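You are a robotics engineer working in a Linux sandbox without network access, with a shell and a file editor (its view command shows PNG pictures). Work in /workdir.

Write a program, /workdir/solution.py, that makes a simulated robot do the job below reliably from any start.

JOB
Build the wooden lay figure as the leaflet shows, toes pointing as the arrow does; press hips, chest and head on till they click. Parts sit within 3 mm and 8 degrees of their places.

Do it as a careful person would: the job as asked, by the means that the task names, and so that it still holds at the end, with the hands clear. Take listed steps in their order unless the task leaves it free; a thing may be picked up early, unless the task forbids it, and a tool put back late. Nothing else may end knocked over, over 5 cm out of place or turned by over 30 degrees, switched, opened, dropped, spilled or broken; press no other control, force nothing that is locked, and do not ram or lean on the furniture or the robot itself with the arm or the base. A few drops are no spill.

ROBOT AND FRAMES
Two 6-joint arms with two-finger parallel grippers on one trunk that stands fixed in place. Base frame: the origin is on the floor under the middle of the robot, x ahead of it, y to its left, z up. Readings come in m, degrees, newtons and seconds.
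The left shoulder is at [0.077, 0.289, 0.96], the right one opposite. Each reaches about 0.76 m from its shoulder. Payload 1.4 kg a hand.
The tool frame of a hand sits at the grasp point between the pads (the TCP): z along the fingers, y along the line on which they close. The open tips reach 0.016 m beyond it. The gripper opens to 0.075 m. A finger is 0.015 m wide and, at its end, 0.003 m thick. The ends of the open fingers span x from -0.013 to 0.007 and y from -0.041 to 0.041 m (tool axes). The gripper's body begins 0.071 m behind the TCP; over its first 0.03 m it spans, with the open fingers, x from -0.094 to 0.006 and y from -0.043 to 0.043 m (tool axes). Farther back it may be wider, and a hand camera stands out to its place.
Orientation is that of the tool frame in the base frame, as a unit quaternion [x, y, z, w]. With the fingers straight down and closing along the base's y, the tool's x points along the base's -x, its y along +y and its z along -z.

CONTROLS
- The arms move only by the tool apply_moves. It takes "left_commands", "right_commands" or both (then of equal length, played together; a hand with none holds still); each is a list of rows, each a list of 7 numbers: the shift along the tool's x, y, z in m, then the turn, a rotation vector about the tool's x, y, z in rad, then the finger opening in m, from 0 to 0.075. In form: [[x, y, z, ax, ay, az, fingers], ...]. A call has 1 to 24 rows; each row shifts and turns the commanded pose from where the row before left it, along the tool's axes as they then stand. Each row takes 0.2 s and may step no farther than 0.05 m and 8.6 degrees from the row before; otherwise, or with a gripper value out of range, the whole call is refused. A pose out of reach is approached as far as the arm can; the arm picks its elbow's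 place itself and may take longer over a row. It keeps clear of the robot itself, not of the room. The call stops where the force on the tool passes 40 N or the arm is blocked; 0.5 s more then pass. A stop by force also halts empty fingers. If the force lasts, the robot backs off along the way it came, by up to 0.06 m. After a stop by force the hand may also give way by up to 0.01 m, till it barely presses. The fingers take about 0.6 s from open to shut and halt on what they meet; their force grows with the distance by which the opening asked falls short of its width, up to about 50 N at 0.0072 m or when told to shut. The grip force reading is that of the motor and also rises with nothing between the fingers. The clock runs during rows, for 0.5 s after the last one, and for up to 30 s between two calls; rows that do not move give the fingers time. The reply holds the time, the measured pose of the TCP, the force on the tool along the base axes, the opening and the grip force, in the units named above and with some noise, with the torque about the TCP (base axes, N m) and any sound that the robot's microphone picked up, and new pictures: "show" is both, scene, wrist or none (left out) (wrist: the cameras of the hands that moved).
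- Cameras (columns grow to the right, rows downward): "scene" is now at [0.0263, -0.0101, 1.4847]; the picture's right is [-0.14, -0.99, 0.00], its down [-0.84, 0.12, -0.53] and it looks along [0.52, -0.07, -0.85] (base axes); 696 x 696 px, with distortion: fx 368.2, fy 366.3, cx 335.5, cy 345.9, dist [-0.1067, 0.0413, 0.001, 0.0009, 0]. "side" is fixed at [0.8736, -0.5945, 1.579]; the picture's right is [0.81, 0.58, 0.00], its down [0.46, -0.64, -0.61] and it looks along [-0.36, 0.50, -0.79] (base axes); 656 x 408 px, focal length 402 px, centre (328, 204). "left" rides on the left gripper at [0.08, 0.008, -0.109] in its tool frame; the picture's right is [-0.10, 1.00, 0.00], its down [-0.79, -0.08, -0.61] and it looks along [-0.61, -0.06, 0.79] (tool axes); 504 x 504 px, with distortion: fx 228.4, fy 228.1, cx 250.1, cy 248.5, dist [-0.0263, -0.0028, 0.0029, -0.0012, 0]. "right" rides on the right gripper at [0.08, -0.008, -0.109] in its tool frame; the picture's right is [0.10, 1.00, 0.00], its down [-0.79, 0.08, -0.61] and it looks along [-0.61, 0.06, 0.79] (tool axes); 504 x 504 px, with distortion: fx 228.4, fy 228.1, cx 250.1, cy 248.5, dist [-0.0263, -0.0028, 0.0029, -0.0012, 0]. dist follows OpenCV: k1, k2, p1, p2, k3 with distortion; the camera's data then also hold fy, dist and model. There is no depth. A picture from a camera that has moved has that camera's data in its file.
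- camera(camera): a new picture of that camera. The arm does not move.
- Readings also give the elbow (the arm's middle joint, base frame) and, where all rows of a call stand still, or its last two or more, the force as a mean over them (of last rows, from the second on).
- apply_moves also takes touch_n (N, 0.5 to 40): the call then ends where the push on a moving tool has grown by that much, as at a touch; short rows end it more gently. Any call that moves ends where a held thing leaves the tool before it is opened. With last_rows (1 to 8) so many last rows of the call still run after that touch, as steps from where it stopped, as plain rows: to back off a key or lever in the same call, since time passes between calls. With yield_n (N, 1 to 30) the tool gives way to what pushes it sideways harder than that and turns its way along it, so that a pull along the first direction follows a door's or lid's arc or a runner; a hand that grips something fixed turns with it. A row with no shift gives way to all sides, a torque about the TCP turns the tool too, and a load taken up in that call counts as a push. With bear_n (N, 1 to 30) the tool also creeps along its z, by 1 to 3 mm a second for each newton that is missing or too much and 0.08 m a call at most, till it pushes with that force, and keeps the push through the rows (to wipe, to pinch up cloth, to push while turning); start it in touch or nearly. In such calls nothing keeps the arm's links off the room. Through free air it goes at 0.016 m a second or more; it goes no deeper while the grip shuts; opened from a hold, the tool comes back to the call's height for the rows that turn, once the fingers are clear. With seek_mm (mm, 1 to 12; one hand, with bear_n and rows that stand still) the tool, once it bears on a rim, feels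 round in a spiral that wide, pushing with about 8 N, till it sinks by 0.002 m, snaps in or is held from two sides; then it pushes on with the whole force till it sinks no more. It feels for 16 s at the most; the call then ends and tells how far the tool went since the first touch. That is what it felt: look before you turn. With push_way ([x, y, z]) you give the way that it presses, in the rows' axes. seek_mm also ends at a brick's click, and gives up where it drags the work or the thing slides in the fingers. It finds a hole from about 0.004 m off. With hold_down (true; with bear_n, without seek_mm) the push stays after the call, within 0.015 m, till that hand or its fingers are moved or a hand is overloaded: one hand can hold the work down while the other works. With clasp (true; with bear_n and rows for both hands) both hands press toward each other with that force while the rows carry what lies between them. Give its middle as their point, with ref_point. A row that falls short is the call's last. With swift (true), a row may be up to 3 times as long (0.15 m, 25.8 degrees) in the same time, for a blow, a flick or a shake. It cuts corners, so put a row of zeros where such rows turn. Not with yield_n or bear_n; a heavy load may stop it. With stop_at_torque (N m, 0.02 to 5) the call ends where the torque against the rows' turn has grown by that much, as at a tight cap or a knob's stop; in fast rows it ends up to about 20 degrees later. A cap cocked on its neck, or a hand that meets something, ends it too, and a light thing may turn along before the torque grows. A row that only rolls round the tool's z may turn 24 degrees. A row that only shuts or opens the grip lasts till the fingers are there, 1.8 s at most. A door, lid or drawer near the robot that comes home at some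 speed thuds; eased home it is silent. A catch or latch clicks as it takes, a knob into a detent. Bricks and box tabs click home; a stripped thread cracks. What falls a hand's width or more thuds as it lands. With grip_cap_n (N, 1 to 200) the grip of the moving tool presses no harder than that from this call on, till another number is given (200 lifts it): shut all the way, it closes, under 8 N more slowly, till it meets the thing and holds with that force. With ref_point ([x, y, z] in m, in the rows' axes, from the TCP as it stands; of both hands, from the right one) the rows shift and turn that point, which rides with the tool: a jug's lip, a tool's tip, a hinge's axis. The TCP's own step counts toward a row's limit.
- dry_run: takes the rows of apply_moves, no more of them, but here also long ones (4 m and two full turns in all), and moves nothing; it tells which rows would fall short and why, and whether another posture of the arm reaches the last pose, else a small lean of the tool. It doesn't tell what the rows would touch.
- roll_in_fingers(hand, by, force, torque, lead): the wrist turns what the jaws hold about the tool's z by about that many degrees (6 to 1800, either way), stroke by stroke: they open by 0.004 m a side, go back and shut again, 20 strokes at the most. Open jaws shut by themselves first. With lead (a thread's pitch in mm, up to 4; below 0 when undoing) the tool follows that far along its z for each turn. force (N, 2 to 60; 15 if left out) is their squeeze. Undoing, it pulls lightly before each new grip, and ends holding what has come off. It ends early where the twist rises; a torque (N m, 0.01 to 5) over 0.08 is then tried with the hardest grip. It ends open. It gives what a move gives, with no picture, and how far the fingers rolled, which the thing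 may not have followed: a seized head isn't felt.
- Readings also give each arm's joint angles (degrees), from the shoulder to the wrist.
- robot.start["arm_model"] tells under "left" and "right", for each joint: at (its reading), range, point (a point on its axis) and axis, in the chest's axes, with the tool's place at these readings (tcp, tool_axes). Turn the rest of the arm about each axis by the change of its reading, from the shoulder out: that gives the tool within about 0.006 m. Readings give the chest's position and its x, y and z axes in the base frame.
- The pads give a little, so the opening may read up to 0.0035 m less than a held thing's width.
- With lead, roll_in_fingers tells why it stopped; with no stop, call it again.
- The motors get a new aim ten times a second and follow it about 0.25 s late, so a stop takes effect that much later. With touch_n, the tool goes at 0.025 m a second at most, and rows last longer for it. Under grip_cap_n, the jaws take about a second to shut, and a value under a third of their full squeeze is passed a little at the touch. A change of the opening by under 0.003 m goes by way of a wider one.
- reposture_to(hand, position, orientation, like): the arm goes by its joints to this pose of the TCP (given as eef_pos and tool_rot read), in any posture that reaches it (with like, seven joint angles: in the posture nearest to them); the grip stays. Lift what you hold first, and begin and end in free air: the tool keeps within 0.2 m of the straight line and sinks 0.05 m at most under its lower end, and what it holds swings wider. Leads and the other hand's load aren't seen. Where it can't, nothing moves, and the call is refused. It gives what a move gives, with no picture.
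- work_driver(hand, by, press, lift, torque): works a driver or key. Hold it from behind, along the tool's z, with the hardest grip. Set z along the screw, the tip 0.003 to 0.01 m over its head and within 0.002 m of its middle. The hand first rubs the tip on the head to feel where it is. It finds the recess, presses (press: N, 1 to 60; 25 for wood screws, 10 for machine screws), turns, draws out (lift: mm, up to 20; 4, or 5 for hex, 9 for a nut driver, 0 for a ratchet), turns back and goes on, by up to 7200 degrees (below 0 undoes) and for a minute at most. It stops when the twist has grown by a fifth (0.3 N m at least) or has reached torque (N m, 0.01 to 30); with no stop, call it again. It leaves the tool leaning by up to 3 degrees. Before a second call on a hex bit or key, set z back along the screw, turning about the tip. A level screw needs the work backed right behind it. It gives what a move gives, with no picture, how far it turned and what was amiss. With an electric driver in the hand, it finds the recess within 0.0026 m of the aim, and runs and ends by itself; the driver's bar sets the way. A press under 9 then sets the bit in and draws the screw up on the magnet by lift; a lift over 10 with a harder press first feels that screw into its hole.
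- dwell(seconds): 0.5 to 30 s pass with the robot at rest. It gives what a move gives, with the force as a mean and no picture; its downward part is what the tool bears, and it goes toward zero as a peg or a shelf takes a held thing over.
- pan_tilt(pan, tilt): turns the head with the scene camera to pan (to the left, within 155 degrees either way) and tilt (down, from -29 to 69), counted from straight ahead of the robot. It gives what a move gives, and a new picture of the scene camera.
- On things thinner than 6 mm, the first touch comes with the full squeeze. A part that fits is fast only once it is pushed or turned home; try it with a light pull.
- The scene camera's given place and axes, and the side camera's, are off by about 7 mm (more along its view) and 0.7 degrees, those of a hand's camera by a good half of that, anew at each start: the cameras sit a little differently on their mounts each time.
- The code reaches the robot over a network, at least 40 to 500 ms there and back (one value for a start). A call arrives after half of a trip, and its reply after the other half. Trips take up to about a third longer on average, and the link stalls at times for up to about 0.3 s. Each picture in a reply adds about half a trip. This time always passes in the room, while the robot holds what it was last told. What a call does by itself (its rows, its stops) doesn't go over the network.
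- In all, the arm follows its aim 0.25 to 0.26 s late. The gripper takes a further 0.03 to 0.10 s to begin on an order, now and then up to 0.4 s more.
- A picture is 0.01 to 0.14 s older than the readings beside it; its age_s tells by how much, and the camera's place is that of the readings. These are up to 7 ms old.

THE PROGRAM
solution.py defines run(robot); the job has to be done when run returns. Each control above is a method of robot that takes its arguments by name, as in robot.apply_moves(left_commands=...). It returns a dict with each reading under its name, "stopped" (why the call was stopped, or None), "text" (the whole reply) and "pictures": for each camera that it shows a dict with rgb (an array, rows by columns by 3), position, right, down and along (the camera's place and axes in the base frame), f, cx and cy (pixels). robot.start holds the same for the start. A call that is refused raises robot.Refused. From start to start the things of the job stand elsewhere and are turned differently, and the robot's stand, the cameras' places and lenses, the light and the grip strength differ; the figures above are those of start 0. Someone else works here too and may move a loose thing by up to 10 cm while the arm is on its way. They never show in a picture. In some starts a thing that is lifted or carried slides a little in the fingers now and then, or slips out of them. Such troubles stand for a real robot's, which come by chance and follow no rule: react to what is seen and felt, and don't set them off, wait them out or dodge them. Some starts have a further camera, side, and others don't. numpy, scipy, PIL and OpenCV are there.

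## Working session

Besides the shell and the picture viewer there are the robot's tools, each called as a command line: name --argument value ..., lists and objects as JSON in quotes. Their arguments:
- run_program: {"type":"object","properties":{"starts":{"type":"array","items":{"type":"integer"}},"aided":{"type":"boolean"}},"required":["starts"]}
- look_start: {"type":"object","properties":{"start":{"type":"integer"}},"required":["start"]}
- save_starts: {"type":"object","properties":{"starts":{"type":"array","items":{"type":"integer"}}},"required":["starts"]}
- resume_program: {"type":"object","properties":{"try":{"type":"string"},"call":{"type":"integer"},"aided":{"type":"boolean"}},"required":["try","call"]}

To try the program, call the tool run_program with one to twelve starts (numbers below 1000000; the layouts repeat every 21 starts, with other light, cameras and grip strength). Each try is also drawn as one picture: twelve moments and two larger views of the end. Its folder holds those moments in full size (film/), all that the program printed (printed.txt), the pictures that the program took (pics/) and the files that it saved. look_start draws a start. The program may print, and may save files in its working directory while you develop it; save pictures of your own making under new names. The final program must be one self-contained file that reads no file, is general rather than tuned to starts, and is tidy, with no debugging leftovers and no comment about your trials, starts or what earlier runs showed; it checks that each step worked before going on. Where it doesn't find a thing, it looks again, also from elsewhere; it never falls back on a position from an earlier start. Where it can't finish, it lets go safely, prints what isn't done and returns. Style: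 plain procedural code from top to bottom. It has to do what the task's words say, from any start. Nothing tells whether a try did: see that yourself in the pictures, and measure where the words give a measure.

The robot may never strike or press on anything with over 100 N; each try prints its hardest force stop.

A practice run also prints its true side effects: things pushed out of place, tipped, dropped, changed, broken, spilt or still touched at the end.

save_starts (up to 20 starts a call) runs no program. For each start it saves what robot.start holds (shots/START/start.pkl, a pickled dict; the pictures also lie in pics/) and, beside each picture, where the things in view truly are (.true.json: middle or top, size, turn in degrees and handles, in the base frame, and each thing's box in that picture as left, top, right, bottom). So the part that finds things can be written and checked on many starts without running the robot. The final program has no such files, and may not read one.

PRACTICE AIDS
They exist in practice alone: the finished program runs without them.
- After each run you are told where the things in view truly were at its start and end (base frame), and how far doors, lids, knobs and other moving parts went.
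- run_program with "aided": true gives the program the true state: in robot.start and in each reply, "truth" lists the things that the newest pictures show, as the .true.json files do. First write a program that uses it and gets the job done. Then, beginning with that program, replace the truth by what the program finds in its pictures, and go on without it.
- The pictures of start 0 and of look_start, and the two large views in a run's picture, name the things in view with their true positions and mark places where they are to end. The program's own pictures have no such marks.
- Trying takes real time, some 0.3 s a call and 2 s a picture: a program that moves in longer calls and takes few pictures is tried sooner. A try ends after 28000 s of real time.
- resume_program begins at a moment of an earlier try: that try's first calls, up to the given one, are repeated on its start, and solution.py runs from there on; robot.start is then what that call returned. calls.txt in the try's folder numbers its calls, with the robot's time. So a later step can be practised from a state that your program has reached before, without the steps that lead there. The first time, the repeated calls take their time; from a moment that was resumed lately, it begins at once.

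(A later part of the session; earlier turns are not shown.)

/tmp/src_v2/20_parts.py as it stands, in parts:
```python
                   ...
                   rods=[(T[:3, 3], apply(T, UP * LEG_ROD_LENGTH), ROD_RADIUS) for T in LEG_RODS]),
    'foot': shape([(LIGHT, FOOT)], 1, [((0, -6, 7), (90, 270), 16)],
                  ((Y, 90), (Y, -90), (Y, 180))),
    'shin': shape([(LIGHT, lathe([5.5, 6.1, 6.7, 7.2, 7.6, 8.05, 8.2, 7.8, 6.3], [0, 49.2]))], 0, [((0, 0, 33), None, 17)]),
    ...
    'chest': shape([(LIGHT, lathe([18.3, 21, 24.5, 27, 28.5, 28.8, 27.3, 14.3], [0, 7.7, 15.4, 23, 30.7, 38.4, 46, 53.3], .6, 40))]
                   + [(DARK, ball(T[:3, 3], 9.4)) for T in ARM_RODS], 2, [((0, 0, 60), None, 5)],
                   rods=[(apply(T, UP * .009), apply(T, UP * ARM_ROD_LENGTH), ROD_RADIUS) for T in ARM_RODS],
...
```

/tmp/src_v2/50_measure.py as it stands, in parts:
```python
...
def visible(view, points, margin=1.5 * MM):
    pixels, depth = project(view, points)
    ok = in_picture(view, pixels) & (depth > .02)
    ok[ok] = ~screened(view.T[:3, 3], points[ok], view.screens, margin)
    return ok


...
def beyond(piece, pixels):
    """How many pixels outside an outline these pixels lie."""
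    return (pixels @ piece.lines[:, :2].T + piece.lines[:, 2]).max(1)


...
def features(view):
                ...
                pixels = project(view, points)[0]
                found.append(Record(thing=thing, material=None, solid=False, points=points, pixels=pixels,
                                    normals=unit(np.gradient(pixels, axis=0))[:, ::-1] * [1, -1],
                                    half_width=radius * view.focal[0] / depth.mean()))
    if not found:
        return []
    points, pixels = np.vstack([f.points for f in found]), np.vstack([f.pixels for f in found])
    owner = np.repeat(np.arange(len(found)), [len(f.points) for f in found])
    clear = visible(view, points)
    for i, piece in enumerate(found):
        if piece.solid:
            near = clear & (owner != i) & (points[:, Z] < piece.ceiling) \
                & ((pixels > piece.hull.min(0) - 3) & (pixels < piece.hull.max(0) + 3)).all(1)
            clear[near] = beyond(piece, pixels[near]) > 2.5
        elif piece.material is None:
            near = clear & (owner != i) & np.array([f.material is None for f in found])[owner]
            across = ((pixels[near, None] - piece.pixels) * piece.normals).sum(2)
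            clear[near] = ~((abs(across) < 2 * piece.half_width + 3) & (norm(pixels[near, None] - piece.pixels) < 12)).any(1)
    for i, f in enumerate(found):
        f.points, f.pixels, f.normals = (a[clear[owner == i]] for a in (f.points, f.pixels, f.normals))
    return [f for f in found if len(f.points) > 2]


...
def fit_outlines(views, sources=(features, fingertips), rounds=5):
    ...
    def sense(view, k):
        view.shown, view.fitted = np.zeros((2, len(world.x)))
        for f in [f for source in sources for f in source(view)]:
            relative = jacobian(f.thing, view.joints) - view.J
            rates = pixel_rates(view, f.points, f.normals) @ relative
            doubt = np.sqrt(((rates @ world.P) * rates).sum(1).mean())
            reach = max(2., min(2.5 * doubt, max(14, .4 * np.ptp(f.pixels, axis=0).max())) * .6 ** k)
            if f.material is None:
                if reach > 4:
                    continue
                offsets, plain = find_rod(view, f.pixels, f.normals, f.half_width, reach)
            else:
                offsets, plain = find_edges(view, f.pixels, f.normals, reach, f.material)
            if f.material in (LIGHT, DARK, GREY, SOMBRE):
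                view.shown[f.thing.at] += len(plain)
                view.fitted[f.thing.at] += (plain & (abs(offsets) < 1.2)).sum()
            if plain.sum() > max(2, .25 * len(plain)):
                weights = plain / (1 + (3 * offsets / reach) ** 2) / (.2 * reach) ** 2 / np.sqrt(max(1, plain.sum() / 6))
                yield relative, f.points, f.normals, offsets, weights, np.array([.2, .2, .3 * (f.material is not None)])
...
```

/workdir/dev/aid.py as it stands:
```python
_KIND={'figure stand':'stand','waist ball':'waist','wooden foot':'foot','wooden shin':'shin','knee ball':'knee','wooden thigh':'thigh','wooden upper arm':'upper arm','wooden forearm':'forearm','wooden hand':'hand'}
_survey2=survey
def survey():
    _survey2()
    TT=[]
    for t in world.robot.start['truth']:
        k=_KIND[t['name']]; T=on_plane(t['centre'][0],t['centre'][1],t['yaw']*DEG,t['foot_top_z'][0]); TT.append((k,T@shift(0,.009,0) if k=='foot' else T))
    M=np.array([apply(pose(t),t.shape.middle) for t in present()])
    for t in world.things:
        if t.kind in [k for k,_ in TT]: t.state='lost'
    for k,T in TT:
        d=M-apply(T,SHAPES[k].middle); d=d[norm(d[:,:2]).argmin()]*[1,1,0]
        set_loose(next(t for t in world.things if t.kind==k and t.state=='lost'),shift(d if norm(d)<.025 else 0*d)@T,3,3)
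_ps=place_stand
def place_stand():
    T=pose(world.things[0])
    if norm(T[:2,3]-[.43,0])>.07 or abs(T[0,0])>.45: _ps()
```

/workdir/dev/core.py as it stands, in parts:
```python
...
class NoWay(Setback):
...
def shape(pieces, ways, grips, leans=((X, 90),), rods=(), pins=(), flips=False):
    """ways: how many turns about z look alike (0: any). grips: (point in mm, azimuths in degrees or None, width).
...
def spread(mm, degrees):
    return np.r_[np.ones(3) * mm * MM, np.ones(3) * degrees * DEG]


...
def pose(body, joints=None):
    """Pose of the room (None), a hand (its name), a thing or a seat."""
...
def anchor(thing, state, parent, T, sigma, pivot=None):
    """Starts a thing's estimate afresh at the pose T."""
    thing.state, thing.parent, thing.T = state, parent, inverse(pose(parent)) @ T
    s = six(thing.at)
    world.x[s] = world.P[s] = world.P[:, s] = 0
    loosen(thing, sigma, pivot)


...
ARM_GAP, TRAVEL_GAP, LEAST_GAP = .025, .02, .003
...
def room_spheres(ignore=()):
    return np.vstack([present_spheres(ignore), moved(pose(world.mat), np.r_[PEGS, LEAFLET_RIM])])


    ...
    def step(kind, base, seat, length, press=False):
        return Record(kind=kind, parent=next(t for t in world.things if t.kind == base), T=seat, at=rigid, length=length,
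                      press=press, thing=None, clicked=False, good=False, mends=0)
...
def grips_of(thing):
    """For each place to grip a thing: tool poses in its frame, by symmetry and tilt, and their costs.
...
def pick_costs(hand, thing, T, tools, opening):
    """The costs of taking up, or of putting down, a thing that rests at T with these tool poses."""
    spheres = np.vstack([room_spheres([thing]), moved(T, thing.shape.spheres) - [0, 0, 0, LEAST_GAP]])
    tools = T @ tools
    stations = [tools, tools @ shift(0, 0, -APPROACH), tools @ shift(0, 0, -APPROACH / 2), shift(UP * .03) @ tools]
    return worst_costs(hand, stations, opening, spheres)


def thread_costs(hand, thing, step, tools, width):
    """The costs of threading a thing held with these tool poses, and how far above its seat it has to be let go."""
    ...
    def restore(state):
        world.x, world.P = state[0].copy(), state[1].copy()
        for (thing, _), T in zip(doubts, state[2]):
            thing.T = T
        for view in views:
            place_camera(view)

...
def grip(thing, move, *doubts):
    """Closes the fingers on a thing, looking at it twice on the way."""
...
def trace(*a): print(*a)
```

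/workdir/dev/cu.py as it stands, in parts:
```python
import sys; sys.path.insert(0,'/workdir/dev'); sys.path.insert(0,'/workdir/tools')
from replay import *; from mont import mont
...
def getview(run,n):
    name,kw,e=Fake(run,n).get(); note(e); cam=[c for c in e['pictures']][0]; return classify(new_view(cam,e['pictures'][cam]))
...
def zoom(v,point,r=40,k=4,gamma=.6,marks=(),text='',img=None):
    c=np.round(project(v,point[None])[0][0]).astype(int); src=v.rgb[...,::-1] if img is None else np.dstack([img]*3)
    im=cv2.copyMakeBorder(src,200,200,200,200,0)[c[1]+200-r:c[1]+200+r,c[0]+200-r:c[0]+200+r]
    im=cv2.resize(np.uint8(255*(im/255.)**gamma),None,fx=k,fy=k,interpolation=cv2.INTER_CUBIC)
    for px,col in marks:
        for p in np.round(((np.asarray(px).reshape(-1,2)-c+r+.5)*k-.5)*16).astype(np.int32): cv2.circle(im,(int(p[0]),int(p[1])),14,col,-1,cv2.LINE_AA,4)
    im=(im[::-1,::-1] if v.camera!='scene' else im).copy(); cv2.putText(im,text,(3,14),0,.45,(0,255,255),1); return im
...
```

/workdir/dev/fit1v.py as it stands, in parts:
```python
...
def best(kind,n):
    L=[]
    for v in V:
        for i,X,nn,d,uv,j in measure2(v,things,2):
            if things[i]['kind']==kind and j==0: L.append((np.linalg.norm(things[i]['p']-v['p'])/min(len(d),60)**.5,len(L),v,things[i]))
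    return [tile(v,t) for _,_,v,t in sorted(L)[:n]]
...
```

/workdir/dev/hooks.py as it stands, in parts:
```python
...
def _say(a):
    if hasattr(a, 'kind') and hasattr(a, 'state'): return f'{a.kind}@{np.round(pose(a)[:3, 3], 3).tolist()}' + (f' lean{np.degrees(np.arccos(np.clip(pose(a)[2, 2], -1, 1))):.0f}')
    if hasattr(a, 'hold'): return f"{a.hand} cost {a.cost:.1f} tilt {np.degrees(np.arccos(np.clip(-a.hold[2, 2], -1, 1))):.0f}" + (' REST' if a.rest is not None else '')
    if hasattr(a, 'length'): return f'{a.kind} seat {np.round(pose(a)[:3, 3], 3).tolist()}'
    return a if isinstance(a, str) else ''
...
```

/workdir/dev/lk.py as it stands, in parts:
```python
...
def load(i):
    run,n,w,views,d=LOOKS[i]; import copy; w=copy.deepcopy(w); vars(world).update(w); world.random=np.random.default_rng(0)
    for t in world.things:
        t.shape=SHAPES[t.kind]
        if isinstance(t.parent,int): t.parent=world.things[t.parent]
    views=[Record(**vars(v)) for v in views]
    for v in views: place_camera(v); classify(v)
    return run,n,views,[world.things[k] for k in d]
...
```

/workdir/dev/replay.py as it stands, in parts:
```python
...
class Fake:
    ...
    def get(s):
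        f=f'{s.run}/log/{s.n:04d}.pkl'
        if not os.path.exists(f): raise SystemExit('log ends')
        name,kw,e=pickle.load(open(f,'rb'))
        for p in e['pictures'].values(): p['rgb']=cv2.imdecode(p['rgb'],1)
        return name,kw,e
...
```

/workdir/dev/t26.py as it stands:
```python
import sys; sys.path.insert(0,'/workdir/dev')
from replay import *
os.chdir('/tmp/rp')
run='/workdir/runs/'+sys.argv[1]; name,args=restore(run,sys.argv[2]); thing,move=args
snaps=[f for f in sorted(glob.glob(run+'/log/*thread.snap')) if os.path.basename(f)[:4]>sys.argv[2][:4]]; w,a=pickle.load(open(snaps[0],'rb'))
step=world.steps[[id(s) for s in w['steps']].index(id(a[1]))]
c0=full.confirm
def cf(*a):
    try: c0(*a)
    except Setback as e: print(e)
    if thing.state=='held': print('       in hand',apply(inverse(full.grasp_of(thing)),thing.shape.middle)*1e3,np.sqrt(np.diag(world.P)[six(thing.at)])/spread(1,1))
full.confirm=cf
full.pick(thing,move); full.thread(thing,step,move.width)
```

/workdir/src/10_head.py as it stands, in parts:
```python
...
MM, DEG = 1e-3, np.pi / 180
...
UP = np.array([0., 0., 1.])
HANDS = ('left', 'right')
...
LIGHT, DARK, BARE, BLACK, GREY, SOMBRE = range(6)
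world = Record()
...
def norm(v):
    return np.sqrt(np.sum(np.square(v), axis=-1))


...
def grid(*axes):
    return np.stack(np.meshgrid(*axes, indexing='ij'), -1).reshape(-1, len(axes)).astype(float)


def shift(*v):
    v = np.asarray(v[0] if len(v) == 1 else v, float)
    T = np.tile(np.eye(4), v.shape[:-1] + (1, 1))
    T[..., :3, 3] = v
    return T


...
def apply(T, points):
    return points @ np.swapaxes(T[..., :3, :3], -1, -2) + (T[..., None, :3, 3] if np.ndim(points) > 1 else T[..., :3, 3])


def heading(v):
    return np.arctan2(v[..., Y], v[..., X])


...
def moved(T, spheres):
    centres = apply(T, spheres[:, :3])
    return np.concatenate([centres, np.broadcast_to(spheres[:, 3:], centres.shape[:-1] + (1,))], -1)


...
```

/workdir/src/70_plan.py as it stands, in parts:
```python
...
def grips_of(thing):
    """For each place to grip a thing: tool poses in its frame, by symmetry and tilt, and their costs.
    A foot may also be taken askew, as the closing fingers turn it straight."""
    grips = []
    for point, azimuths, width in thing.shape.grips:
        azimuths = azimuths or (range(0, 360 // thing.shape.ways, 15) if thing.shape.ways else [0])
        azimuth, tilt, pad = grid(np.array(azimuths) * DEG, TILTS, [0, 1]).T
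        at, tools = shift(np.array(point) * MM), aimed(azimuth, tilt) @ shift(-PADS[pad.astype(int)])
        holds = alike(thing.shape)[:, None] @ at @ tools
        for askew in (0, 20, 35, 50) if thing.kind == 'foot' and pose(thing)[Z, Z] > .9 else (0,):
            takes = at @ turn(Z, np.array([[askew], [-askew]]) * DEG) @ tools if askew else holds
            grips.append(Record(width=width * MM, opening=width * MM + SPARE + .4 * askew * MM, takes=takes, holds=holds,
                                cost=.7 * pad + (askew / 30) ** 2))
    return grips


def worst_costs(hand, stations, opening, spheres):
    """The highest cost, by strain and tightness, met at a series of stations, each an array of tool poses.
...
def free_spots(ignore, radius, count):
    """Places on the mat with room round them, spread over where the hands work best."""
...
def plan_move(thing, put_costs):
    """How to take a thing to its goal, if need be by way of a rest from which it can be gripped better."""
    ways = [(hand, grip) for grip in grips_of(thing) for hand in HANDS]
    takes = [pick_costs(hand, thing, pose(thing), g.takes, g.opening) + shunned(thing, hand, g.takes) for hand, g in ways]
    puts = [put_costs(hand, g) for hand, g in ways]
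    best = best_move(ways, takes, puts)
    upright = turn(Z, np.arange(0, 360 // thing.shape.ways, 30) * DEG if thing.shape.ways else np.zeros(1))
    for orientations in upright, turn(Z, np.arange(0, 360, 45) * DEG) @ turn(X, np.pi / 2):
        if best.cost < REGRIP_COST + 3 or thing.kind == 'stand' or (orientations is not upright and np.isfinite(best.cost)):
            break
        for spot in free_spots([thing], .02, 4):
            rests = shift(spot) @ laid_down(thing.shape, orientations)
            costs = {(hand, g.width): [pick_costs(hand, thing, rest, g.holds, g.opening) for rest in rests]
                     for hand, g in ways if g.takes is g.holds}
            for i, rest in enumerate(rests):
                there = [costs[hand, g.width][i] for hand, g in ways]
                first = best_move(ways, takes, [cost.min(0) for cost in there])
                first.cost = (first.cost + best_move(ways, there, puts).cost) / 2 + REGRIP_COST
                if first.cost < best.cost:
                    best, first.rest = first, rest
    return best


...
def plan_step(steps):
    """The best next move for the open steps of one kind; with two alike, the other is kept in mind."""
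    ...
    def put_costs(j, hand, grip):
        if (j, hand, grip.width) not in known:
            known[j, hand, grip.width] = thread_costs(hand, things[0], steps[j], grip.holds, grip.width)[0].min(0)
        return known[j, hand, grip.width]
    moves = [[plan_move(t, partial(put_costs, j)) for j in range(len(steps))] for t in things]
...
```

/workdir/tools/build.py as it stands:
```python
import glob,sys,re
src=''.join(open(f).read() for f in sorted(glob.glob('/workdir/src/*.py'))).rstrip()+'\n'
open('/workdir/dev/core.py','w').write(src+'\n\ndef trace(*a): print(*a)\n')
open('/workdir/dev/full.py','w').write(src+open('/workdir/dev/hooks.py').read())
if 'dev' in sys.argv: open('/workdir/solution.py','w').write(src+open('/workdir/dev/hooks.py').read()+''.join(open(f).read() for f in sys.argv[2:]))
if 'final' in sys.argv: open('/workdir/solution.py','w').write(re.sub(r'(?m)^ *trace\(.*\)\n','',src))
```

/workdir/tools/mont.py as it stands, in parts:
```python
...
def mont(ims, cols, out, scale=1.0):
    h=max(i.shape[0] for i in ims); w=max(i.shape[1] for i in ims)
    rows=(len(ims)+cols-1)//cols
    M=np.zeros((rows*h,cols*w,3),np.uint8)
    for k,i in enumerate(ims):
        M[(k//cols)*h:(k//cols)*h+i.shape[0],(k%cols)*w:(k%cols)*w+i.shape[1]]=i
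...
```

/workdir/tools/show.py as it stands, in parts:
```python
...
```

View /workdir/view/a.png

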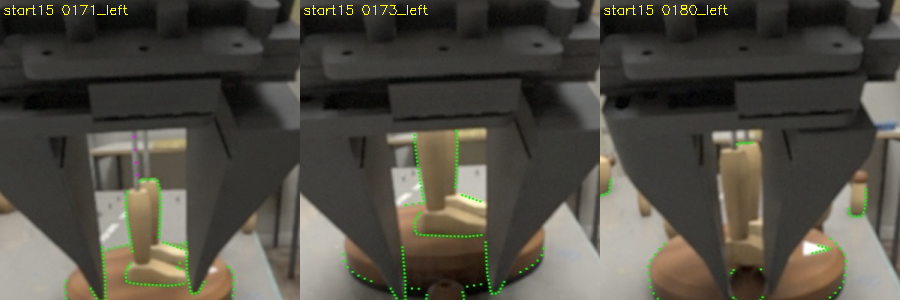

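```bash
cd /workdir && cat > tools/ed.py <<'EOF'
def sub(f, a, b):
    f='/workdir/'+f; s=open(f).read(); assert s.count(a)==1, (f,a[:60],s.count(a)); open(f,'w').write(s.replace(a,b))
def between(f, a, b, new):
    """replaces from the start of a up to the start of b (None: the end)"""
    f='/workdir/'+f; s=open(f).read(); assert s.count(a)==1,(f,a,s.count(a)); i=s.index(a); j=s.index(b,i+1) if b else len(s); open(f,'w').write(s[:i]+new+s[j:])
EOF
cat > tools/tr.sh <<'EOF'
#!/bin/bash
# tools/tr.sh RUN [grep -v pattern] : compact trace
for d in /workdir/runs/$1*; do echo "== $(basename $d)"; grep -Ev "${2:- fit | settle | lower |mouth }" $d/log/trace.txt | sed -E 's/ cpu *[0-9]+//; s/ +/ /g' | cut -c1-${W:-150} | tail -${N:-200}; done
EOF
chmod +x tools/tr.sh; python - <<'EOF'
import sys; sys.path.insert(0,'/workdir/tools'); from ed import *
sub('src/50_measure.py','''    clear = visible(view, points)
    for i, piece in enumerate(found):
        if piece.solid:
            near = clear & (owner != i) & (points[:, Z] < piece.ceiling) \\
                & ((pixels > piece.hull.min(0) - 3) & (pixels < piece.hull.max(0) + 3)).all(1)
            clear[near] = beyond(piece, pixels[near]) > 2.5
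''','''    clear, faint = visible(view, points), np.zeros(len(points), bool)
    for i, piece in enumerate(found):
        if piece.solid:
            near = clear & (owner != i) & ((pixels > piece.hull.min(0) - 3) & (pixels < piece.hull.max(0) + 3)).all(1)
            faint[near] = beyond(piece, pixels[near]) < 2.5
            clear[near] = ~faint[near] | (points[near, Z] > piece.ceiling)
''')
sub('src/50_measure.py','''        f.points, f.pixels, f.normals = (a[clear[owner == i]] for a in (f.points, f.pixels, f.normals))
''','''        f.points, f.pixels, f.normals, f.faint = (a[clear[owner == i]] for a in (f.points, f.pixels, f.normals, faint[owner == i]))
''')
sub('src/50_measure.py','''            faint[near] = beyond(piece, pixels[near]) < 2.5
            clear[near] = ~faint[near] | (points[near, Z] > piece.ceiling)
''','''            near[near] = beyond(piece, pixels[near]) < 2.5
            clear[near], faint[near] = points[near, Z] > piece.ceiling, True
''')
sub('src/50_measure.py','''            if f.material in (LIGHT, DARK, GREY, SOMBRE):
                view.shown[f.thing.at] += len(plain)
''','''            if f.material in (LIGHT, DARK, SOMBRE):
                view.shown[f.thing.at] += (plain | ~f.faint).sum()
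''')
EOF
python tools/build.py dev dev/aid.py; python dev/t26.py 012_start15 0167_pick 2>&1 | grep fit | head -5; ls runs/012_start15/log/*snap | tail -4
```

```text
runs/012_start15/log/0149_thread.snap
runs/012_start15/log/0168_pick.snap
runs/012_start15/log/0180_thread.snap
runs/012_start15/log/0196_pick.snap
```

run_program --starts '[4,15,0,9]' --aided true

```text
start 4: the program ran to its end; ended at 180 s after 86 calls; force stops 0; side effects: none; picture: runs/013_start4/film.png
truly, at the start (base frame, m): figure stand middle [0.459, 0.073, 0.82], turned 74.0 degrees; waist ball middle [0.411, -0.097, 0.746], turned 137.0 degrees; wooden foot middle [0.537, 0.434, 0.745], turned -142.0 degrees; wooden shin middle [0.563, 0.289, 0.763], turned -63.0 degrees; knee ball middle [0.629, 0.289, 0.746], turned -112.0 degrees; wooden thigh middle [0.451, 0.247, 0.766], turned -4.0 degrees; wooden upper arm middle [0.504, -0.277, 0.76], turned 117.0 degrees; wooden forearm middle [0.474, -0.096, 0.756], turned 98.0 degrees; wooden hand middle [0.406, -0.266, 0.753], turned -75.0 degrees; wooden foot middle [0.35, 0.101, 0.745], turned -159.0 degrees; wooden shin middle [0.426, 0.431, 0.763], turned 138.0 degrees; knee ball middle [0.589, 0.112, 0.746], turned 59.0 degrees; wooden thigh middle [0.596, 0.156, 0.766], turned -170.0 degrees; wooden upper arm middle [0.539, -0.457, 0.751], turned -54.0 degrees; wooden forearm middle [0.411, -0.37, 0.756], turned 164.0 degrees; wooden hand middle [0.367, -0.233, 0.753], turned -165.0 degrees
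truly, at the end (base frame, m): figure stand middle [0.42, 0.01, 0.82], turned 88.0 degrees; waist ball middle [0.411, -0.097, 0.746], turned 137.0 degrees; wooden foot middle [0.541, 0.445, 0.744], turned -151.0 degrees; wooden shin middle [0.563, 0.289, 0.763], turned -63.0 degrees; knee ball middle [0.629, 0.289, 0.746], turned -112.0 degrees; wooden thigh middle [0.451, 0.247, 0.766], turned -4.0 degrees; wooden upper arm middle [0.504, -0.277, 0.76], turned 117.0 degrees; wooden forearm middle [0.474, -0.096, 0.756], turned 98.0 degrees; wooden hand middle [0.406, -0.266, 0.753], turned -75.0 degrees; wooden foot middle [0.428, -0.008, 0.765], turned 88.0 degrees; wooden shin middle [0.426, 0.431, 0.763], turned 138.0 degrees; knee ball middle [0.589, 0.112, 0.746], turned 59.0 degrees; wooden thigh middle [0.596, 0.156, 0.766], turned -170.0 degrees; wooden upper arm middle [0.539, -0.457, 0.751], turned -54.0 degrees; wooden forearm middle [0.411, -0.37, 0.756], turned 164.0 degrees; wooden hand middle [0.367, -0.233, 0.753], turned -165.0 degrees
EXC Setback('the foot is not where it should be')

start 15: the program ran to its end; ended at 738 s after 336 calls; force stops 0; side effects: none; picture: runs/013_start15/film.png
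truly, at the start (base frame, m): figure stand middle [0.594, -0.015, 0.82], turned -91.0 degrees; waist ball middle [0.562, -0.406, 0.746], turned -110.0 degrees; wooden foot middle [0.595, 0.192, 0.745], turned 150.0 degrees; wooden shin middle [0.492, 0.404, 0.763], turned -52.0 degrees; knee ball middle [0.472, 0.036, 0.746], turned 164.0 degrees; wooden thigh middle [0.425, 0.185, 0.766], turned -155.0 degrees; wooden upper arm middle [0.694, -0.393, 0.76], turned -81.0 degrees; wooden forearm middle [0.584, -0.159, 0.756], turned 127.0 degrees; wooden hand middle [0.468, -0.403, 0.753], turned -117.0 degrees; wooden foot middle [0.437, 0.388, 0.745], turned -23.0 degrees; wooden shin middle [0.406, 0.028, 0.763], turned -180.0 degrees; knee ball middle [0.607, 0.073, 0.746], turned 26.0 degrees; wooden thigh middle [0.5, 0.191, 0.766], turned -98.0 degrees; wooden upper arm middle [0.399, -0.181, 0.76], turned -8.0 degrees; wooden forearm middle [0.623, -0.177, 0.756], turned 164.0 degrees; wooden hand middle [0.559, -0.098, 0.753], turned -4.0 degrees
truly, at the end (base frame, m): figure stand middle [0.486, -0.04, 0.82], turned -90.0 degrees; waist ball middle [0.562, -0.406, 0.746], turned -110.0 degrees; wooden foot middle [0.477, -0.023, 0.765], turned -88.0 degrees; wooden shin middle [0.486, -0.022, 0.796], turned -109.0 degrees; knee ball middle [0.486, -0.022, 0.828], turned -154.0 degrees; wooden thigh middle [0.486, -0.058, 0.862], turned -171.0 degrees; wooden upper arm middle [0.694, -0.393, 0.76], turned -81.0 degrees; wooden forearm middle [0.584, -0.159, 0.756], turned 127.0 degrees; wooden hand middle [0.468, -0.403, 0.753], turned -117.0 degrees; wooden foot middle [0.477, -0.058, 0.765], turned -90.0 degrees; wooden shin middle [0.486, -0.058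, 0.796], turned 162.0 degrees; knee ball middle [0.487, -0.058, 0.828], turned 62.0 degrees; wooden thigh middle [0.485, -0.022, 0.862], turned -136.0 degrees; wooden upper arm middle [0.399, -0.181, 0.76], turned -8.0 degrees; wooden forearm middle [0.623, -0.177, 0.756], turned 164.0 degrees; wooden hand middle [0.559, -0.098, 0.753], turned -4.0 degrees
EXC Setback('the fingers did not shut on the hips')

start 0: the program ran to its end; ended at 735 s after 350 calls; force stops 0; side effects: none; picture: runs/013_start0/film.png
truly, at the start (base frame, m): figure stand middle [0.558, 0.063, 0.82], turned 174.0 degrees; waist ball middle [0.474, -0.109, 0.746], turned 147.0 degrees; wooden foot middle [0.448, 0.022, 0.745], turned -137.0 degrees; wooden shin middle [0.455, 0.082, 0.763], turned 85.0 degrees; knee ball middle [0.453, -0.067, 0.746], turned 142.0 degrees; wooden thigh middle [0.462, 0.282, 0.766], turned -128.0 degrees; wooden upper arm middle [0.402, -0.265, 0.76], turned 102.0 degrees; wooden forearm middle [0.68, -0.273, 0.756], turned 101.0 degrees; wooden hand middle [0.734, -0.27, 0.753], turned -39.0 degrees; wooden foot middle [0.625, -0.253, 0.745], turned -4.0 degrees; wooden shin middle [0.697, -0.132, 0.763], turned 93.0 degrees; knee ball middle [0.388, -0.069, 0.746], turned 2.0 degrees; wooden thigh middle [0.468, 0.19, 0.766], turned 153.0 degrees; wooden upper arm middle [0.405, -0.353, 0.76], turned 118.0 degrees; wooden forearm middle [0.412, -0.099, 0.756], turned 77.0 degrees; wooden hand middle [0.754, -0.302, 0.753], turned 118.0 degrees
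truly, at the end (base frame, m): figure stand middle [0.539, -0.024, 0.82], turned 88.0 degrees; waist ball middle [0.539, -0.024, 0.926], turned 142.0 degrees; wooden foot middle [0.548, -0.042, 0.765], turned 89.0 degrees; wooden shin middle [0.539, -0.042, 0.796], turned 68.0 degrees; knee ball middle [0.539, -0.042, 0.828], turned 139.0 degrees; wooden thigh middle [0.54, -0.005, 0.862], turned -137.0 degrees; wooden upper arm middle [0.402, -0.265, 0.76], turned 102.0 degrees; wooden forearm middle [0.68, -0.273, 0.756], turned 101.0 degrees; wooden hand middle [0.734, -0.27, 0.753], turned -39.0 degrees; wooden foot middle [0.549, -0.005, 0.765], turned 96.0 degrees; wooden shin middle [0.54, -0.006, 0.796], turned 54.0 degrees; knee ball middle [0.54, -0.006, 0.828], turned 16.0 degrees; wooden thigh middle [0.539, -0.042, 0.862], turned 144.0 degrees; wooden upper arm middle [0.405, -0.353, 0.76], turned 118.0 degrees; wooden forearm middle [0.412, -0.099, 0.756], turned 77.0 degrees; wooden hand middle [0.754, -0.302, 0.753], turned 118.0 degrees
EXC Setback('no grip takes the chest to its place')

start 9: the program ran to its end; ended at 91 s after 37 calls; force stops 0; side effects: none; picture: runs/013_start9/film.png
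truly, at the start (base frame, m): figure stand middle [0.499, 0.048, 0.82], turned -172.0 degrees; waist ball middle [0.326, -0.368, 0.746], turned -107.0 degrees; wooden foot middle [0.348, -0.017, 0.745], turned 179.0 degrees; wooden shin middle [0.56, 0.196, 0.763], turned 52.0 degrees; knee ball middle [0.378, 0.195, 0.746], turned 43.0 degrees; wooden thigh middle [0.543, 0.336, 0.766], turned -105.0 degrees; wooden upper arm middle [0.365, 0.081, 0.76], turned -66.0 degrees; wooden forearm middle [0.446, -0.328, 0.756], turned -170.0 degrees; wooden hand middle [0.47, -0.447, 0.745], turned -160.0 degrees; wooden foot middle [0.333, 0.314, 0.745], turned -51.0 degrees; wooden shin middle [0.507, 0.148, 0.763], turned -111.0 degrees; knee ball middle [0.551, 0.413, 0.746], turned -5.0 degrees; wooden thigh middle [0.595, 0.296, 0.766], turned 106.0 degrees; wooden upper arm middle [0.537, -0.167, 0.76], turned 28.0 degrees; wooden forearm middle [0.355, -0.122, 0.756], turned -143.0 degrees; wooden hand middle [0.633, -0.092, 0.753], turned 81.0 degrees
truly, at the end (base frame, m): figure stand middle [0.471, 0.039, 0.82], turned -172.0 degrees; waist ball middle [0.326, -0.368, 0.746], turned -107.0 degrees; wooden foot middle [0.348, -0.017, 0.745], turned 179.0 degrees; wooden shin middle [0.56, 0.196, 0.763], turned 52.0 degrees; knee ball middle [0.378, 0.195, 0.746], turned 43.0 degrees; wooden thigh middle [0.543, 0.336, 0.766], turned -105.0 degrees; wooden upper arm middle [0.365, 0.081, 0.76], turned -66.0 degrees; wooden forearm middle [0.446, -0.328, 0.756], turned -170.0 degrees; wooden hand middle [0.47, -0.447, 0.745], turned -160.0 degrees; wooden foot middle [0.333, 0.314, 0.745], turned -51.0 degrees; wooden shin middle [0.507, 0.148, 0.763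], turned -111.0 degrees; knee ball middle [0.551, 0.413, 0.746], turned -5.0 degrees; wooden thigh middle [0.595, 0.296, 0.766], turned 106.0 degrees; wooden upper arm middle [0.537, -0.167, 0.76], turned 28.0 degrees; wooden forearm middle [0.355, -0.122, 0.756], turned -143.0 degrees; wooden hand middle [0.633, -0.092, 0.753], turned 81.0 degrees
EXC Setback('the right arm was stopped: stopped in row 8 (right hand): the held thing left the tool; the commanded pose is now the measured one')
```

```bash
cd /workdir; N=12 tools/tr.sh 013_start4 "settle|^ |Trace"; N=45 tools/tr.sh 013_start0 " fit | settle | lower |mouth |^ |Trace"; N=10 tools/tr.sh 013_start15 "^ |Trace"; N=8 tools/tr.sh 013_start9 "^ |Trace"
```

```text
== 013_start4
[ 71 145s] fit l+r foot 72/0.86 stand 140/0.91
[ 71 145s] seated foot [-0.29 -0.55] False
[ 71 145s] pick foot@[0.53, 0.434, 0.739] lean0 left cost 8.6 tilt 15
[ 75 158s] fit l foot 44/1.00
[ 77 161s] fit l foot 53/0.94
[ 83 170s] [] stopped in row 1 (left hand): the held thing left the tool; the commanded pose is now the measured one
[ 83 171s] fit l foot 38/0.71 open 0.0
[ 83 171s] thread foot@[0.534, 0.432, 0.755] lean21 foot seat [0.415, 0.034, 0.759]
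[ 86 180s] fit l+r foot 69/0.00 stand 69/0.99 open 0.0
[ 86 180s] SETBACK the foot is not where it should be
<run_path>.Setback: the foot is not where it should be
[ 86 180s] end; real 253 MB 209
== 013_start0
[ 26 48s] right [ 0.96 -1.15 0.22 -1.34 0.09 1.04] [4.16 2.7 4.54]
[ 26 48s] place_stand
[ 26 48s] stand to [ 0.54 -0.02 0.74] 0.15176777853453838 0.8732442406827505
[ 26 48s] pick stand@[0.557, 0.075, 0.739] lean0 left cost 0.9 tilt 45
[ 38 85s] put_down stand@[0.549, 0.078, 0.759] lean1 
[ 46 98s] pick foot@[0.453, 0.025, 0.739] lean0 right cost 8.7 tilt 38
[ 60 133s] thread foot@[0.444, 0.02, 0.75] lean3 foot seat [0.538, -0.031, 0.759]
[ 72 159s] ['heard: thud'] None
[ 74 162s] seated foot [0.01 0.2 ] False
[ 74 162s] pick foot@[0.63, -0.23, 0.738] lean0 right cost 10.0 tilt 49
[ 86 192s] thread foot@[0.629, -0.236, 0.764] lean5 foot seat [0.54, 0.006, 0.759]
[ 97 216s] ['heard: thud'] None
[ 99 219s] seated foot [0.15 7.87] False
[ 99 219s] inspect foot seat [0.54, 0.005, 0.759]
[ 104 239s] seated foot [0.52 8.16] False
[ 104 239s] mend foot seat [0.54, 0.006, 0.759]
[ 104 239s] SETBACK the mounted foot cannot be gripped
[ 104 239s] pick shin@[0.453, 0.091, 0.74] lean0 right cost 0.8 tilt 45
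[ 117 266s] thread shin@[0.453, 0.09, 0.762] lean3 shin seat [0.54, -0.03, 0.772]
[ 141 312s] seated shin [-0.28 0. ] False
[ 141 312s] pick shin@[0.7, -0.116, 0.739] lean0 right cost 1.0 tilt 55
[ 153 336s] thread shin@[0.699, -0.115, 0.762] lean2 shin seat [0.54, 0.006, 0.772]
[ 167 364s] seated shin [-0.01 -0. ] False
[ 167 364s] pick knee@[0.39, -0.06, 0.739] lean0 left cost 2.9 tilt 38
[ 178 388s] thread knee@[0.388, -0.058, 0.764] lean1 knee seat [0.54, 0.007, 0.821]
[ 198 429s] seated knee [-0.19 0. ] False
[ 198 429s] pick knee@[0.455, -0.056, 0.739] lean0 right cost 3.0 tilt 38
[ 211 456s] thread knee@[0.454, -0.057, 0.767] lean2 knee seat [0.54, -0.029, 0.821]
[ 225 482s] seated knee [-0.29 0. ] False
[ 225 482s] pick thigh@[0.465, 0.2, 0.739] lean0 right cost 0.7 tilt 55
[ 236 504s] thread thigh@[0.464, 0.2, 0.764] lean2 thigh seat [0.54, -0.03, 0.835]
[ 257 545s] seated thigh [-0.34 0. ] False
[ 257 545s] pick thigh@[0.456, 0.291, 0.74] lean0 left cost 0.9 tilt 38
[ 268 567s] thread thigh@[0.457, 0.291, 0.769] lean2 thigh seat [0.54, 0.007, 0.835]
[ 286 602s] seated thigh [-0.58 0. ] False
[ 286 602s] pick hips@[0.447, -0.172, 0.739] lean0 right cost 4.5 tilt 38
[ 299 629s] thread hips@[0.444, -0.173, 0.764] lean1 hips seat [0.54, -0.011, 0.889]
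[ 310 654s] ['heard: snap'] None
[ 310 657s] press 6 [ 0.66 0.39 -0.68] [-1.6, -1.0, 4.7]
[ 314 661s] seated hips [ 0.67 -0.18] True
[ 314 661s] pick waist@[0.477, -0.097, 0.739] lean0 left cost 3.4 tilt 55
[ 326 685s] thread waist@[0.478, -0.096, 0.765] lean2 waist seat [0.541, -0.011, 0.919]
[ 350 735s] seated waist [-0.98 0. ] False
<run_path>.Setback: no grip takes the chest to its place
[ 350 735s] end; real 1106 MB 210
== 013_start15
[ 327 715s] fit l+r thigh 70/1.00 stand 116/0.95
[ 327 715s] seated thigh [-0.98 -0. ] False
[ 327 715s] pick hips@[0.454, -0.333, 0.752] lean88 right cost 8.0 tilt 45 REST
[ 330 726s] fit r hips 62/0.50
[ 332 729s] fit r hips 45/0.49
[ 333 733s] settle [2.14 0.67 0.43]
[ 334 736s] settle [ 0.84 -0.03 0.01]
[ 336 738s] SETBACK the fingers did not shut on the hips
<run_path>.Setback: the fingers did not shut on the hips
[ 336 738s] end; real 1092 MB 210
== 013_start9
[ 32 83s] settle [ 0.38 -0.76 -0.05]
[ 36 89s] fit r stand 70/0.99 open 3.4
[ 36 89s] put_down stand@[0.495, 0.025, 0.756] lean1 
[ 37 89s] [] stopped in row 8 (right hand): the held thing left the tool; the commanded pose is now the measured one
[ 37 91s] SETBACK the right arm was stopped: stopped in row 8 (right hand): the held thing left the tool; the commanded pose is now the measured one
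[ 37 91s] SETBACK the right arm was stopped: stopped in row 8 (right hand): the held thing left the tool; the commanded pose is now the measured one
<run_path>.Setback: the right arm was stopped: stopped in row 8 (right hand): the held thing left the tool; the commanded pose is now the measured one
[ 37 91s] end; real 140 MB 209
```

```bash
cd /workdir && tail -42 runs/013_start0/log/trace.txt | grep -v "^ \|Trace" | sed -E 's/ cpu *[0-9]+//; s/ +/ /g' | cut -c1-110; python tools/show.py 4 1.2 230,200,530,560 013_start0:314,350
```

```text
[ 319 673s] fit l waist 34/0.85
[ 320 676s] settle [0.24 0.07 2.63]
[ 321 679s] settle [-0.2 -0.79 2.78]
[ 322 681s] settle [ 0.27 -0.53 0.62]
[ 326 685s] fit l waist 27/1.00 open 23.5
[ 326 685s] thread waist@[0.478, -0.096, 0.765] lean2 waist seat [0.541, -0.011, 0.919]
[ 329 693s] fit l+r waist 41/0.98 stand 31/1.00 open 23.3
[ 329 693s] mouth [-0.92 1.64 26.99]
[ 330 697s] settle [ 0.43 2.53 -0.58]
[ 331 700s] settle [-0.6 -0.35 0.19]
[ 332 700s] fit l+r waist 40/1.00 stand 34/1.00 open 23.3
[ 332 700s] mouth [-0. 0.28 4.04]
[ 334 706s] fit l+r waist 40/0.97 stand 31/1.00 open 23.3
[ 334 706s] mouth [-1.83 -2.71 0.96]
[ 336 710s] settle [-0.64 -0.02 -0.17]
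[ 337 711s] fit l+r waist 40/1.00 stand 34/1.00 open 23.3
[ 337 711s] mouth [-0.3 0.41 4.19]
[ 339 716s] fit l+r waist 40/1.00 stand 36/1.00 open 23.3
[ 339 716s] mouth [-0.36 -0.07 -3.97]
[ 341 721s] settle [ 0.78 -0.04 2.19]
[ 342 723s] settle [ 0.33 0.81 -0.01]
[ 343 724s] fit l+r waist 40/0.97 stand 34/1.00 open 23.3
[ 343 724s] mouth [-0.11 0.17 4.86]
[ 345 729s] fit l+r waist 40/1.00 stand 37/1.00 open 23.3
[ 345 729s] mouth [-0.18 0.56 -6.1 ]
[ 346 731s] lower 8.0 [-0.58 0.8 15.03] [-0.3, 0.7, -0.4]
[ 350 735s] fit l+r waist 36/1.00 stand 42/1.00
[ 350 735s] seated waist [-0.98 0. ] False
<run_path>.Setback: no grip takes the chest to its place
[ 350 735s] end; real 1106 MB 210
```

View /workdir/view/a.png

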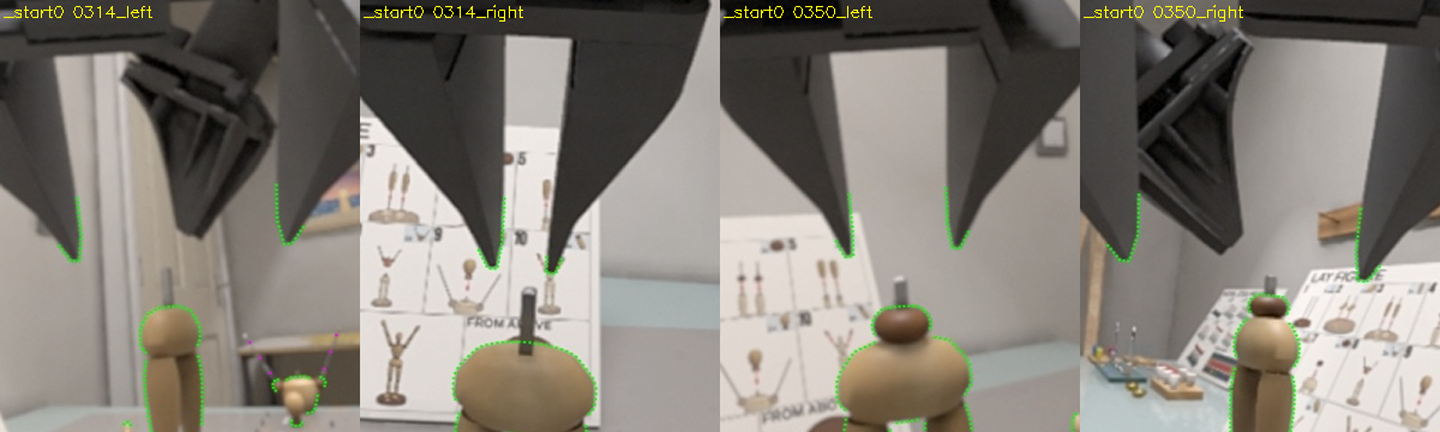

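```bash
cd /workdir && cat dev/t13.py; ls shots | tr '\n' ' '; ls shots/3 shots/3/pics; python - <<'EOF'
import json,glob
for s in range(20):
    seen={}
    for f in glob.glob(f'/workdir/shots/{s}/pics/*.true.json'):
        d=json.load(open(f)); d=d if isinstance(d,list) else d.get('things',d)
        for t in d:
            seen[(t['name'],tuple(t.get('centre',t.get('middle'))))]=t
    print(s,len(seen),[(k[0][:5],k[1],v.get('tilt')) for k,v in seen.items() if not any(w in k[0] for w in('stand','waist','foot','shin','knee','thigh','arm','hand')) or v.get('tilt',0)>5])
EOF
```

```text
from off import *
from t5 import load
M=pickle.load(open('dev/mats.pkl','rb'))
def scene(i):
    s=load(i); anchor(world.mat,'fixed',None,M[i],spread(1,1))
    for t0 in shot_truth(i):
        if t0['name'] not in KIND: continue
        k,T=truth_pose(t0); c=[t for t in world.things if t.kind==k and t.state=='lost']
        if t0['tilt']>20: T=shift(T[0,3],T[1,3],MAT_TOP)@laid_down(SHAPES[k],turn(Z,t0['yaw']*DEG)@turn(X if k!='foot' else Y,np.pi/2))
        if c: anchor(c[0],'loose',None,T,spread([.4,.4,.1],[.1,.1,.5]))
def tilt(T): return int(round(np.degrees(np.arccos(np.clip(-T[2,2],-1,1)))))
if __name__=='__main__':
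  for i in map(int,sys.argv[1:]):
    scene(i); t0=time.time(); st=world.things[0]; anchor(st,'loose',None,on_plane(.43,0,-90*DEG),spread(1,1)); steps=leaflet_steps(); out=[]
    for t in present()[1:]:
        if norm(pose(t)[:2,3]-[.43,0])<.08: anchor(t,'loose',None,shift(free_spots([t],.02,1)[0]),spread(1,1))
    while any(s.thing is None for s in steps):
        kind=next(s for s in steps if s.thing is None).kind; S=[s for s in steps if s.kind==kind and s.thing is None]
        try:
            if not [t for t in world.things if t.kind==kind and t.state=='loose']: raise Setback('none')
            t,s,m=plan_step(S); d=thread_costs(m.hand,t,s,alike(t.shape)@m.hold,m.width); out.append(f'{kind[:5]}:{m.hand[0]} c{m.cost:.1f} t{tilt(pose(t)@m.hold)}'+(' REST' if m.rest is not None else f' d{d[1][d[0].argmin()]*1e3:.0f}'))
        except Setback as e: s=S[0]; t=next(t for t in world.things if t.kind==kind and t.state!='mounted'); out.append(f'{kind}:FAIL{np.round(pose(t)[:2,3],2)}' if t.state=='loose' else '-')
        anchor(t,'mounted',s.base,pose(s.base)@s.seat,spread(1,1)); s.thing=t
    print(i,f'{time.time()-t0:.0f}s',' | '.join(out))
0 1 10 11 12 13 14 15 16 17 18 19 2 3 4 5 6 7 8 9 shots/3:
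pics
start.pkl

shots/3/pics:
000_left.json
000_left.png
000_left.true.json
000_right.json
000_right.png
000_right.true.json
000_scene.json
000_scene.png
000_scene.true.json
000_side.json
000_side.png
000_side.true.json
0 16 []
1 16 [('knee ', (0.566, 0.458, 0.738), 102)]
2 16 [('woode', (0.562, 0.404, 0.738), 95)]
3 16 []
4 16 []
5 16 []
6 16 []
7 16 []
8 16 []
9 16 []
10 16 [('waist', (0.407, -0.51, 0.74), 38)]
11 16 []
12 16 [('woode', (0.399, -0.371, 0.736), 94)]
13 16 []
14 16 [('waist', (0.574, -0.458, 0.741), 42), ('hip b', (0.425, -0.167, 0.767), 0)]
15 16 []
16 16 []
17 16 []
18 16 []
19 16 []
```

```bash
cd /workdir && cat > dev/t31.py <<'EOF'
import sys,time; sys.path.insert(0,'/workdir/dev')
from cu import *
os.chdir('/tmp/rp')
run='/workdir/runs/013_start0'
name,(waist,step)=restore(run,'0326_thread')
anchor(waist,'mounted',step,pose(step),spread(1,1)); step.thing=waist
chest=world.things[3]; step=world.steps[10]; print(pose(chest)[:3,3],heading(pose(chest)[:2,0])/DEG)
for g in grips_of(chest):
    for hand in HANDS:
        t=pick_costs(hand,chest,pose(chest),g.takes,g.opening); p=thread_costs(hand,chest,step,g.holds,g.width)[0]
        print(hand,g.width,t.shape,np.isfinite(t).sum(),np.isfinite(p).sum(),t.min(),p.min(),(t.min(0)+p.min(0)).min())
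ims=[]
for r in ['011_start1','011_start2','011_start3','011_start6','011_start7','011_start12']:
    r='/workdir/runs/'+r; restore(r,'0*end'); best={}
    for f in sorted(glob.glob(r+'/log/*.pkl')):
        n=int(f[-8:-4]); nm,kw,e=pickle.load(open(f,'rb'))
        if kw.get('show')!='wrist': continue
        v=getview(r,n)
        for t in world.things[1:5]:
            c=apply(pose(t),UP*t.shape.height*.9); d=norm(v.T[:3,3]-c)
            if t.kind in('chest','hips') and t.state!='lost' and visible(v,c+grid([-.02,.02],[-.02,.02],[0])).all() and d<best.get(t.kind,(9,))[0]: best[t.kind]=(d,v,c)
    for k,(d,v,c) in best.items(): ims.append((d,zoom(v,c,40,3,text=f'{r[-2:]} {k} {d:.2f}')))
ims.sort(key=lambda a:a[0]); mont([i for d,i in ims[:10]],5,'/workdir/view/a.png')
EOF
python dev/t31.py
```

```text
[ 0.55 -0.48  0.74] 16.304789825851934
left 0.005 (2, 696) 0 86 inf 3.4286448948848296 inf
right 0.005 (2, 696) 15 95 1.8942644244300126 3.397569999003063 inf
```

View /workdir/view/a.png

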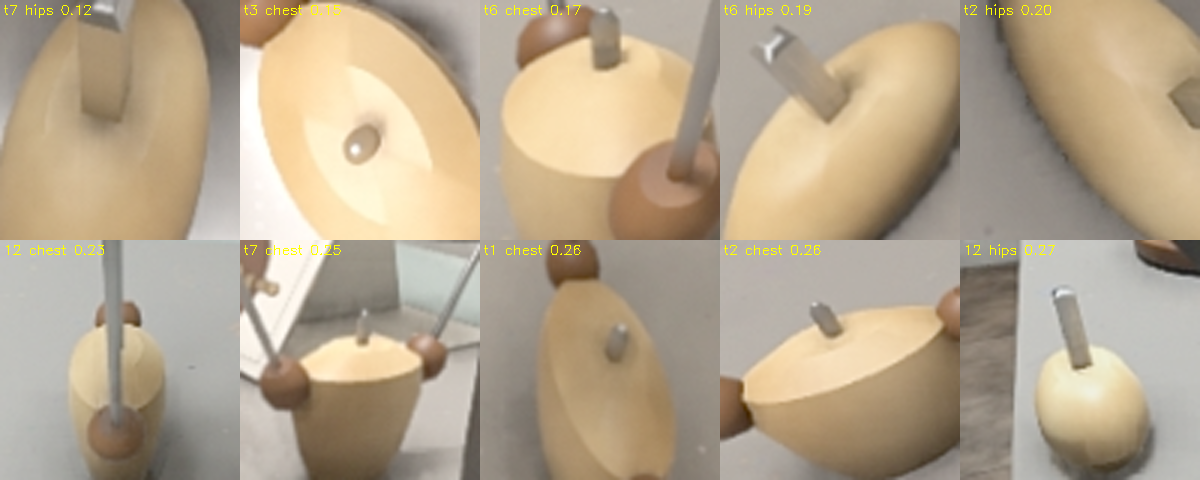

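```bash
cd /workdir && python - <<'EOF'
import sys; sys.path.insert(0,'/workdir/tools'); from ed import *
sub('src/20_parts.py',"""[((0, -6, 7), (90, 270), 16)],
                  ((Y, 90)""","""[((0, y, z), (90, 270), 16) for y, z in ((2, 7), (-6, 7), (-15, 5.5))],
                  ((Y, 90)""")
sub('src/20_parts.py',"2, [((0, 0, 60), None, 5)],","2,\n                   [((0, 0, 39), (0, 180), 34.5), ((0, 0, 60), None, 5)],")
sub('src/70_plan.py',"""            grips.append(Record(width=width * MM, opening""","""            grips.append(Record(point=point, width=width * MM, opening""")
sub('src/70_plan.py',"costs = {(hand, g.width): [","costs = {(hand, g.point): [")
sub('src/70_plan.py',"costs[hand, g.width][i]","costs[hand, g.point][i]")
sub('src/70_plan.py',"""        if (j, hand, grip.width) not in known:
            known[j, hand, grip.width] =""","""        if (j, hand, grip.point) not in known:
            known[j, hand, grip.point] =""")
sub('src/70_plan.py',"return known[j, hand, grip.width]","return known[j, hand, grip.point]")
EOF
python tools/build.py; cat > dev/t31.py <<'EOF'
import sys,time; sys.path.insert(0,'/workdir/dev')
from cu import *
os.chdir('/tmp/rp')
run='/workdir/runs/013_start0'
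name,(waist,step)=restore(run,'0326_thread')
anchor(waist,'mounted',step,pose(step),spread(1,1)); step.thing=waist
chest=world.things[3]; step=world.steps[10]
tl=lambda T:np.round(np.degrees(np.arccos(np.clip(-T[...,2,2],-1,1))))
for g in grips_of(chest):
    for hand in HANDS:
        t=pick_costs(hand,chest,pose(chest),g.takes,g.opening); p=thread_costs(hand,chest,step,g.holds,g.width)[0]
        print(hand,g.width,np.isfinite(t).sum(),np.isfinite(p).sum(),t.min(),p.min(),(t.min(0)+p.min(0)).min(),set(tl(g.holds)[np.isfinite(t)]),set(tl(g.holds)[np.isfinite(p)]))
print(free_spots([chest],.02,4))
t0=time.time()
try: t,s,m=plan_step([step]); print(full._say(m),m.width,time.time()-t0)
except Setback as e: print(e)
name,(step,)=restore(run,'0104_mend'); foot=step.thing
spheres = np.vstack([room_spheres([foot]), moved(pose(foot), foot.shape.spheres) - [0, 0, 0, LEAST_GAP]])
for g in grips_of(foot):
  if g.takes is g.holds:
    for hand in HANDS:
        now=pose(foot)@g.holds[0]; c=worst_costs(hand,[now,now@shift(0,0,-.03),now@shift(0,0,-.055)],g.width+.012,spheres); print(g.point,hand,c.min(),set(tl(g.holds[0])[np.isfinite(c)]))
EOF
python dev/t31.py
```

```text
left 0.0345 0 10 inf 8.148996975135365 inf set() {90.0, 75.0, 60.0}
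right 0.0345 6 20 0.8384158751605132 5.64894087207319 inf {22.0, 15.0} {90.0, 75.0, 60.0, 45.0}
left 0.005 0 86 inf 3.4286448948848296 inf set() {75.0, 45.0, 49.0, 55.0, 90.0, 60.0}
right 0.005 15 95 1.8942644244300126 3.397569999003063 inf {0.0, 22.0, 15.0} {38.0, 75.0, 45.0, 49.0, 55.0, 90.0, 60.0}
[array([ 0.44, -0.18,  0.74]), array([0.4 , 0.18, 0.74]), array([ 0.5 , -0.3 ,  0.74]), array([0.48, 0.2 , 0.74])]
no grip takes the chest to its place
(0, 2, 7) left inf set()
(0, 2, 7) right inf set()
(0, -6, 7) left inf set()
(0, -6, 7) right inf set()
(0, -15, 5.5) left inf set()
(0, -15, 5.5) right inf set()
```

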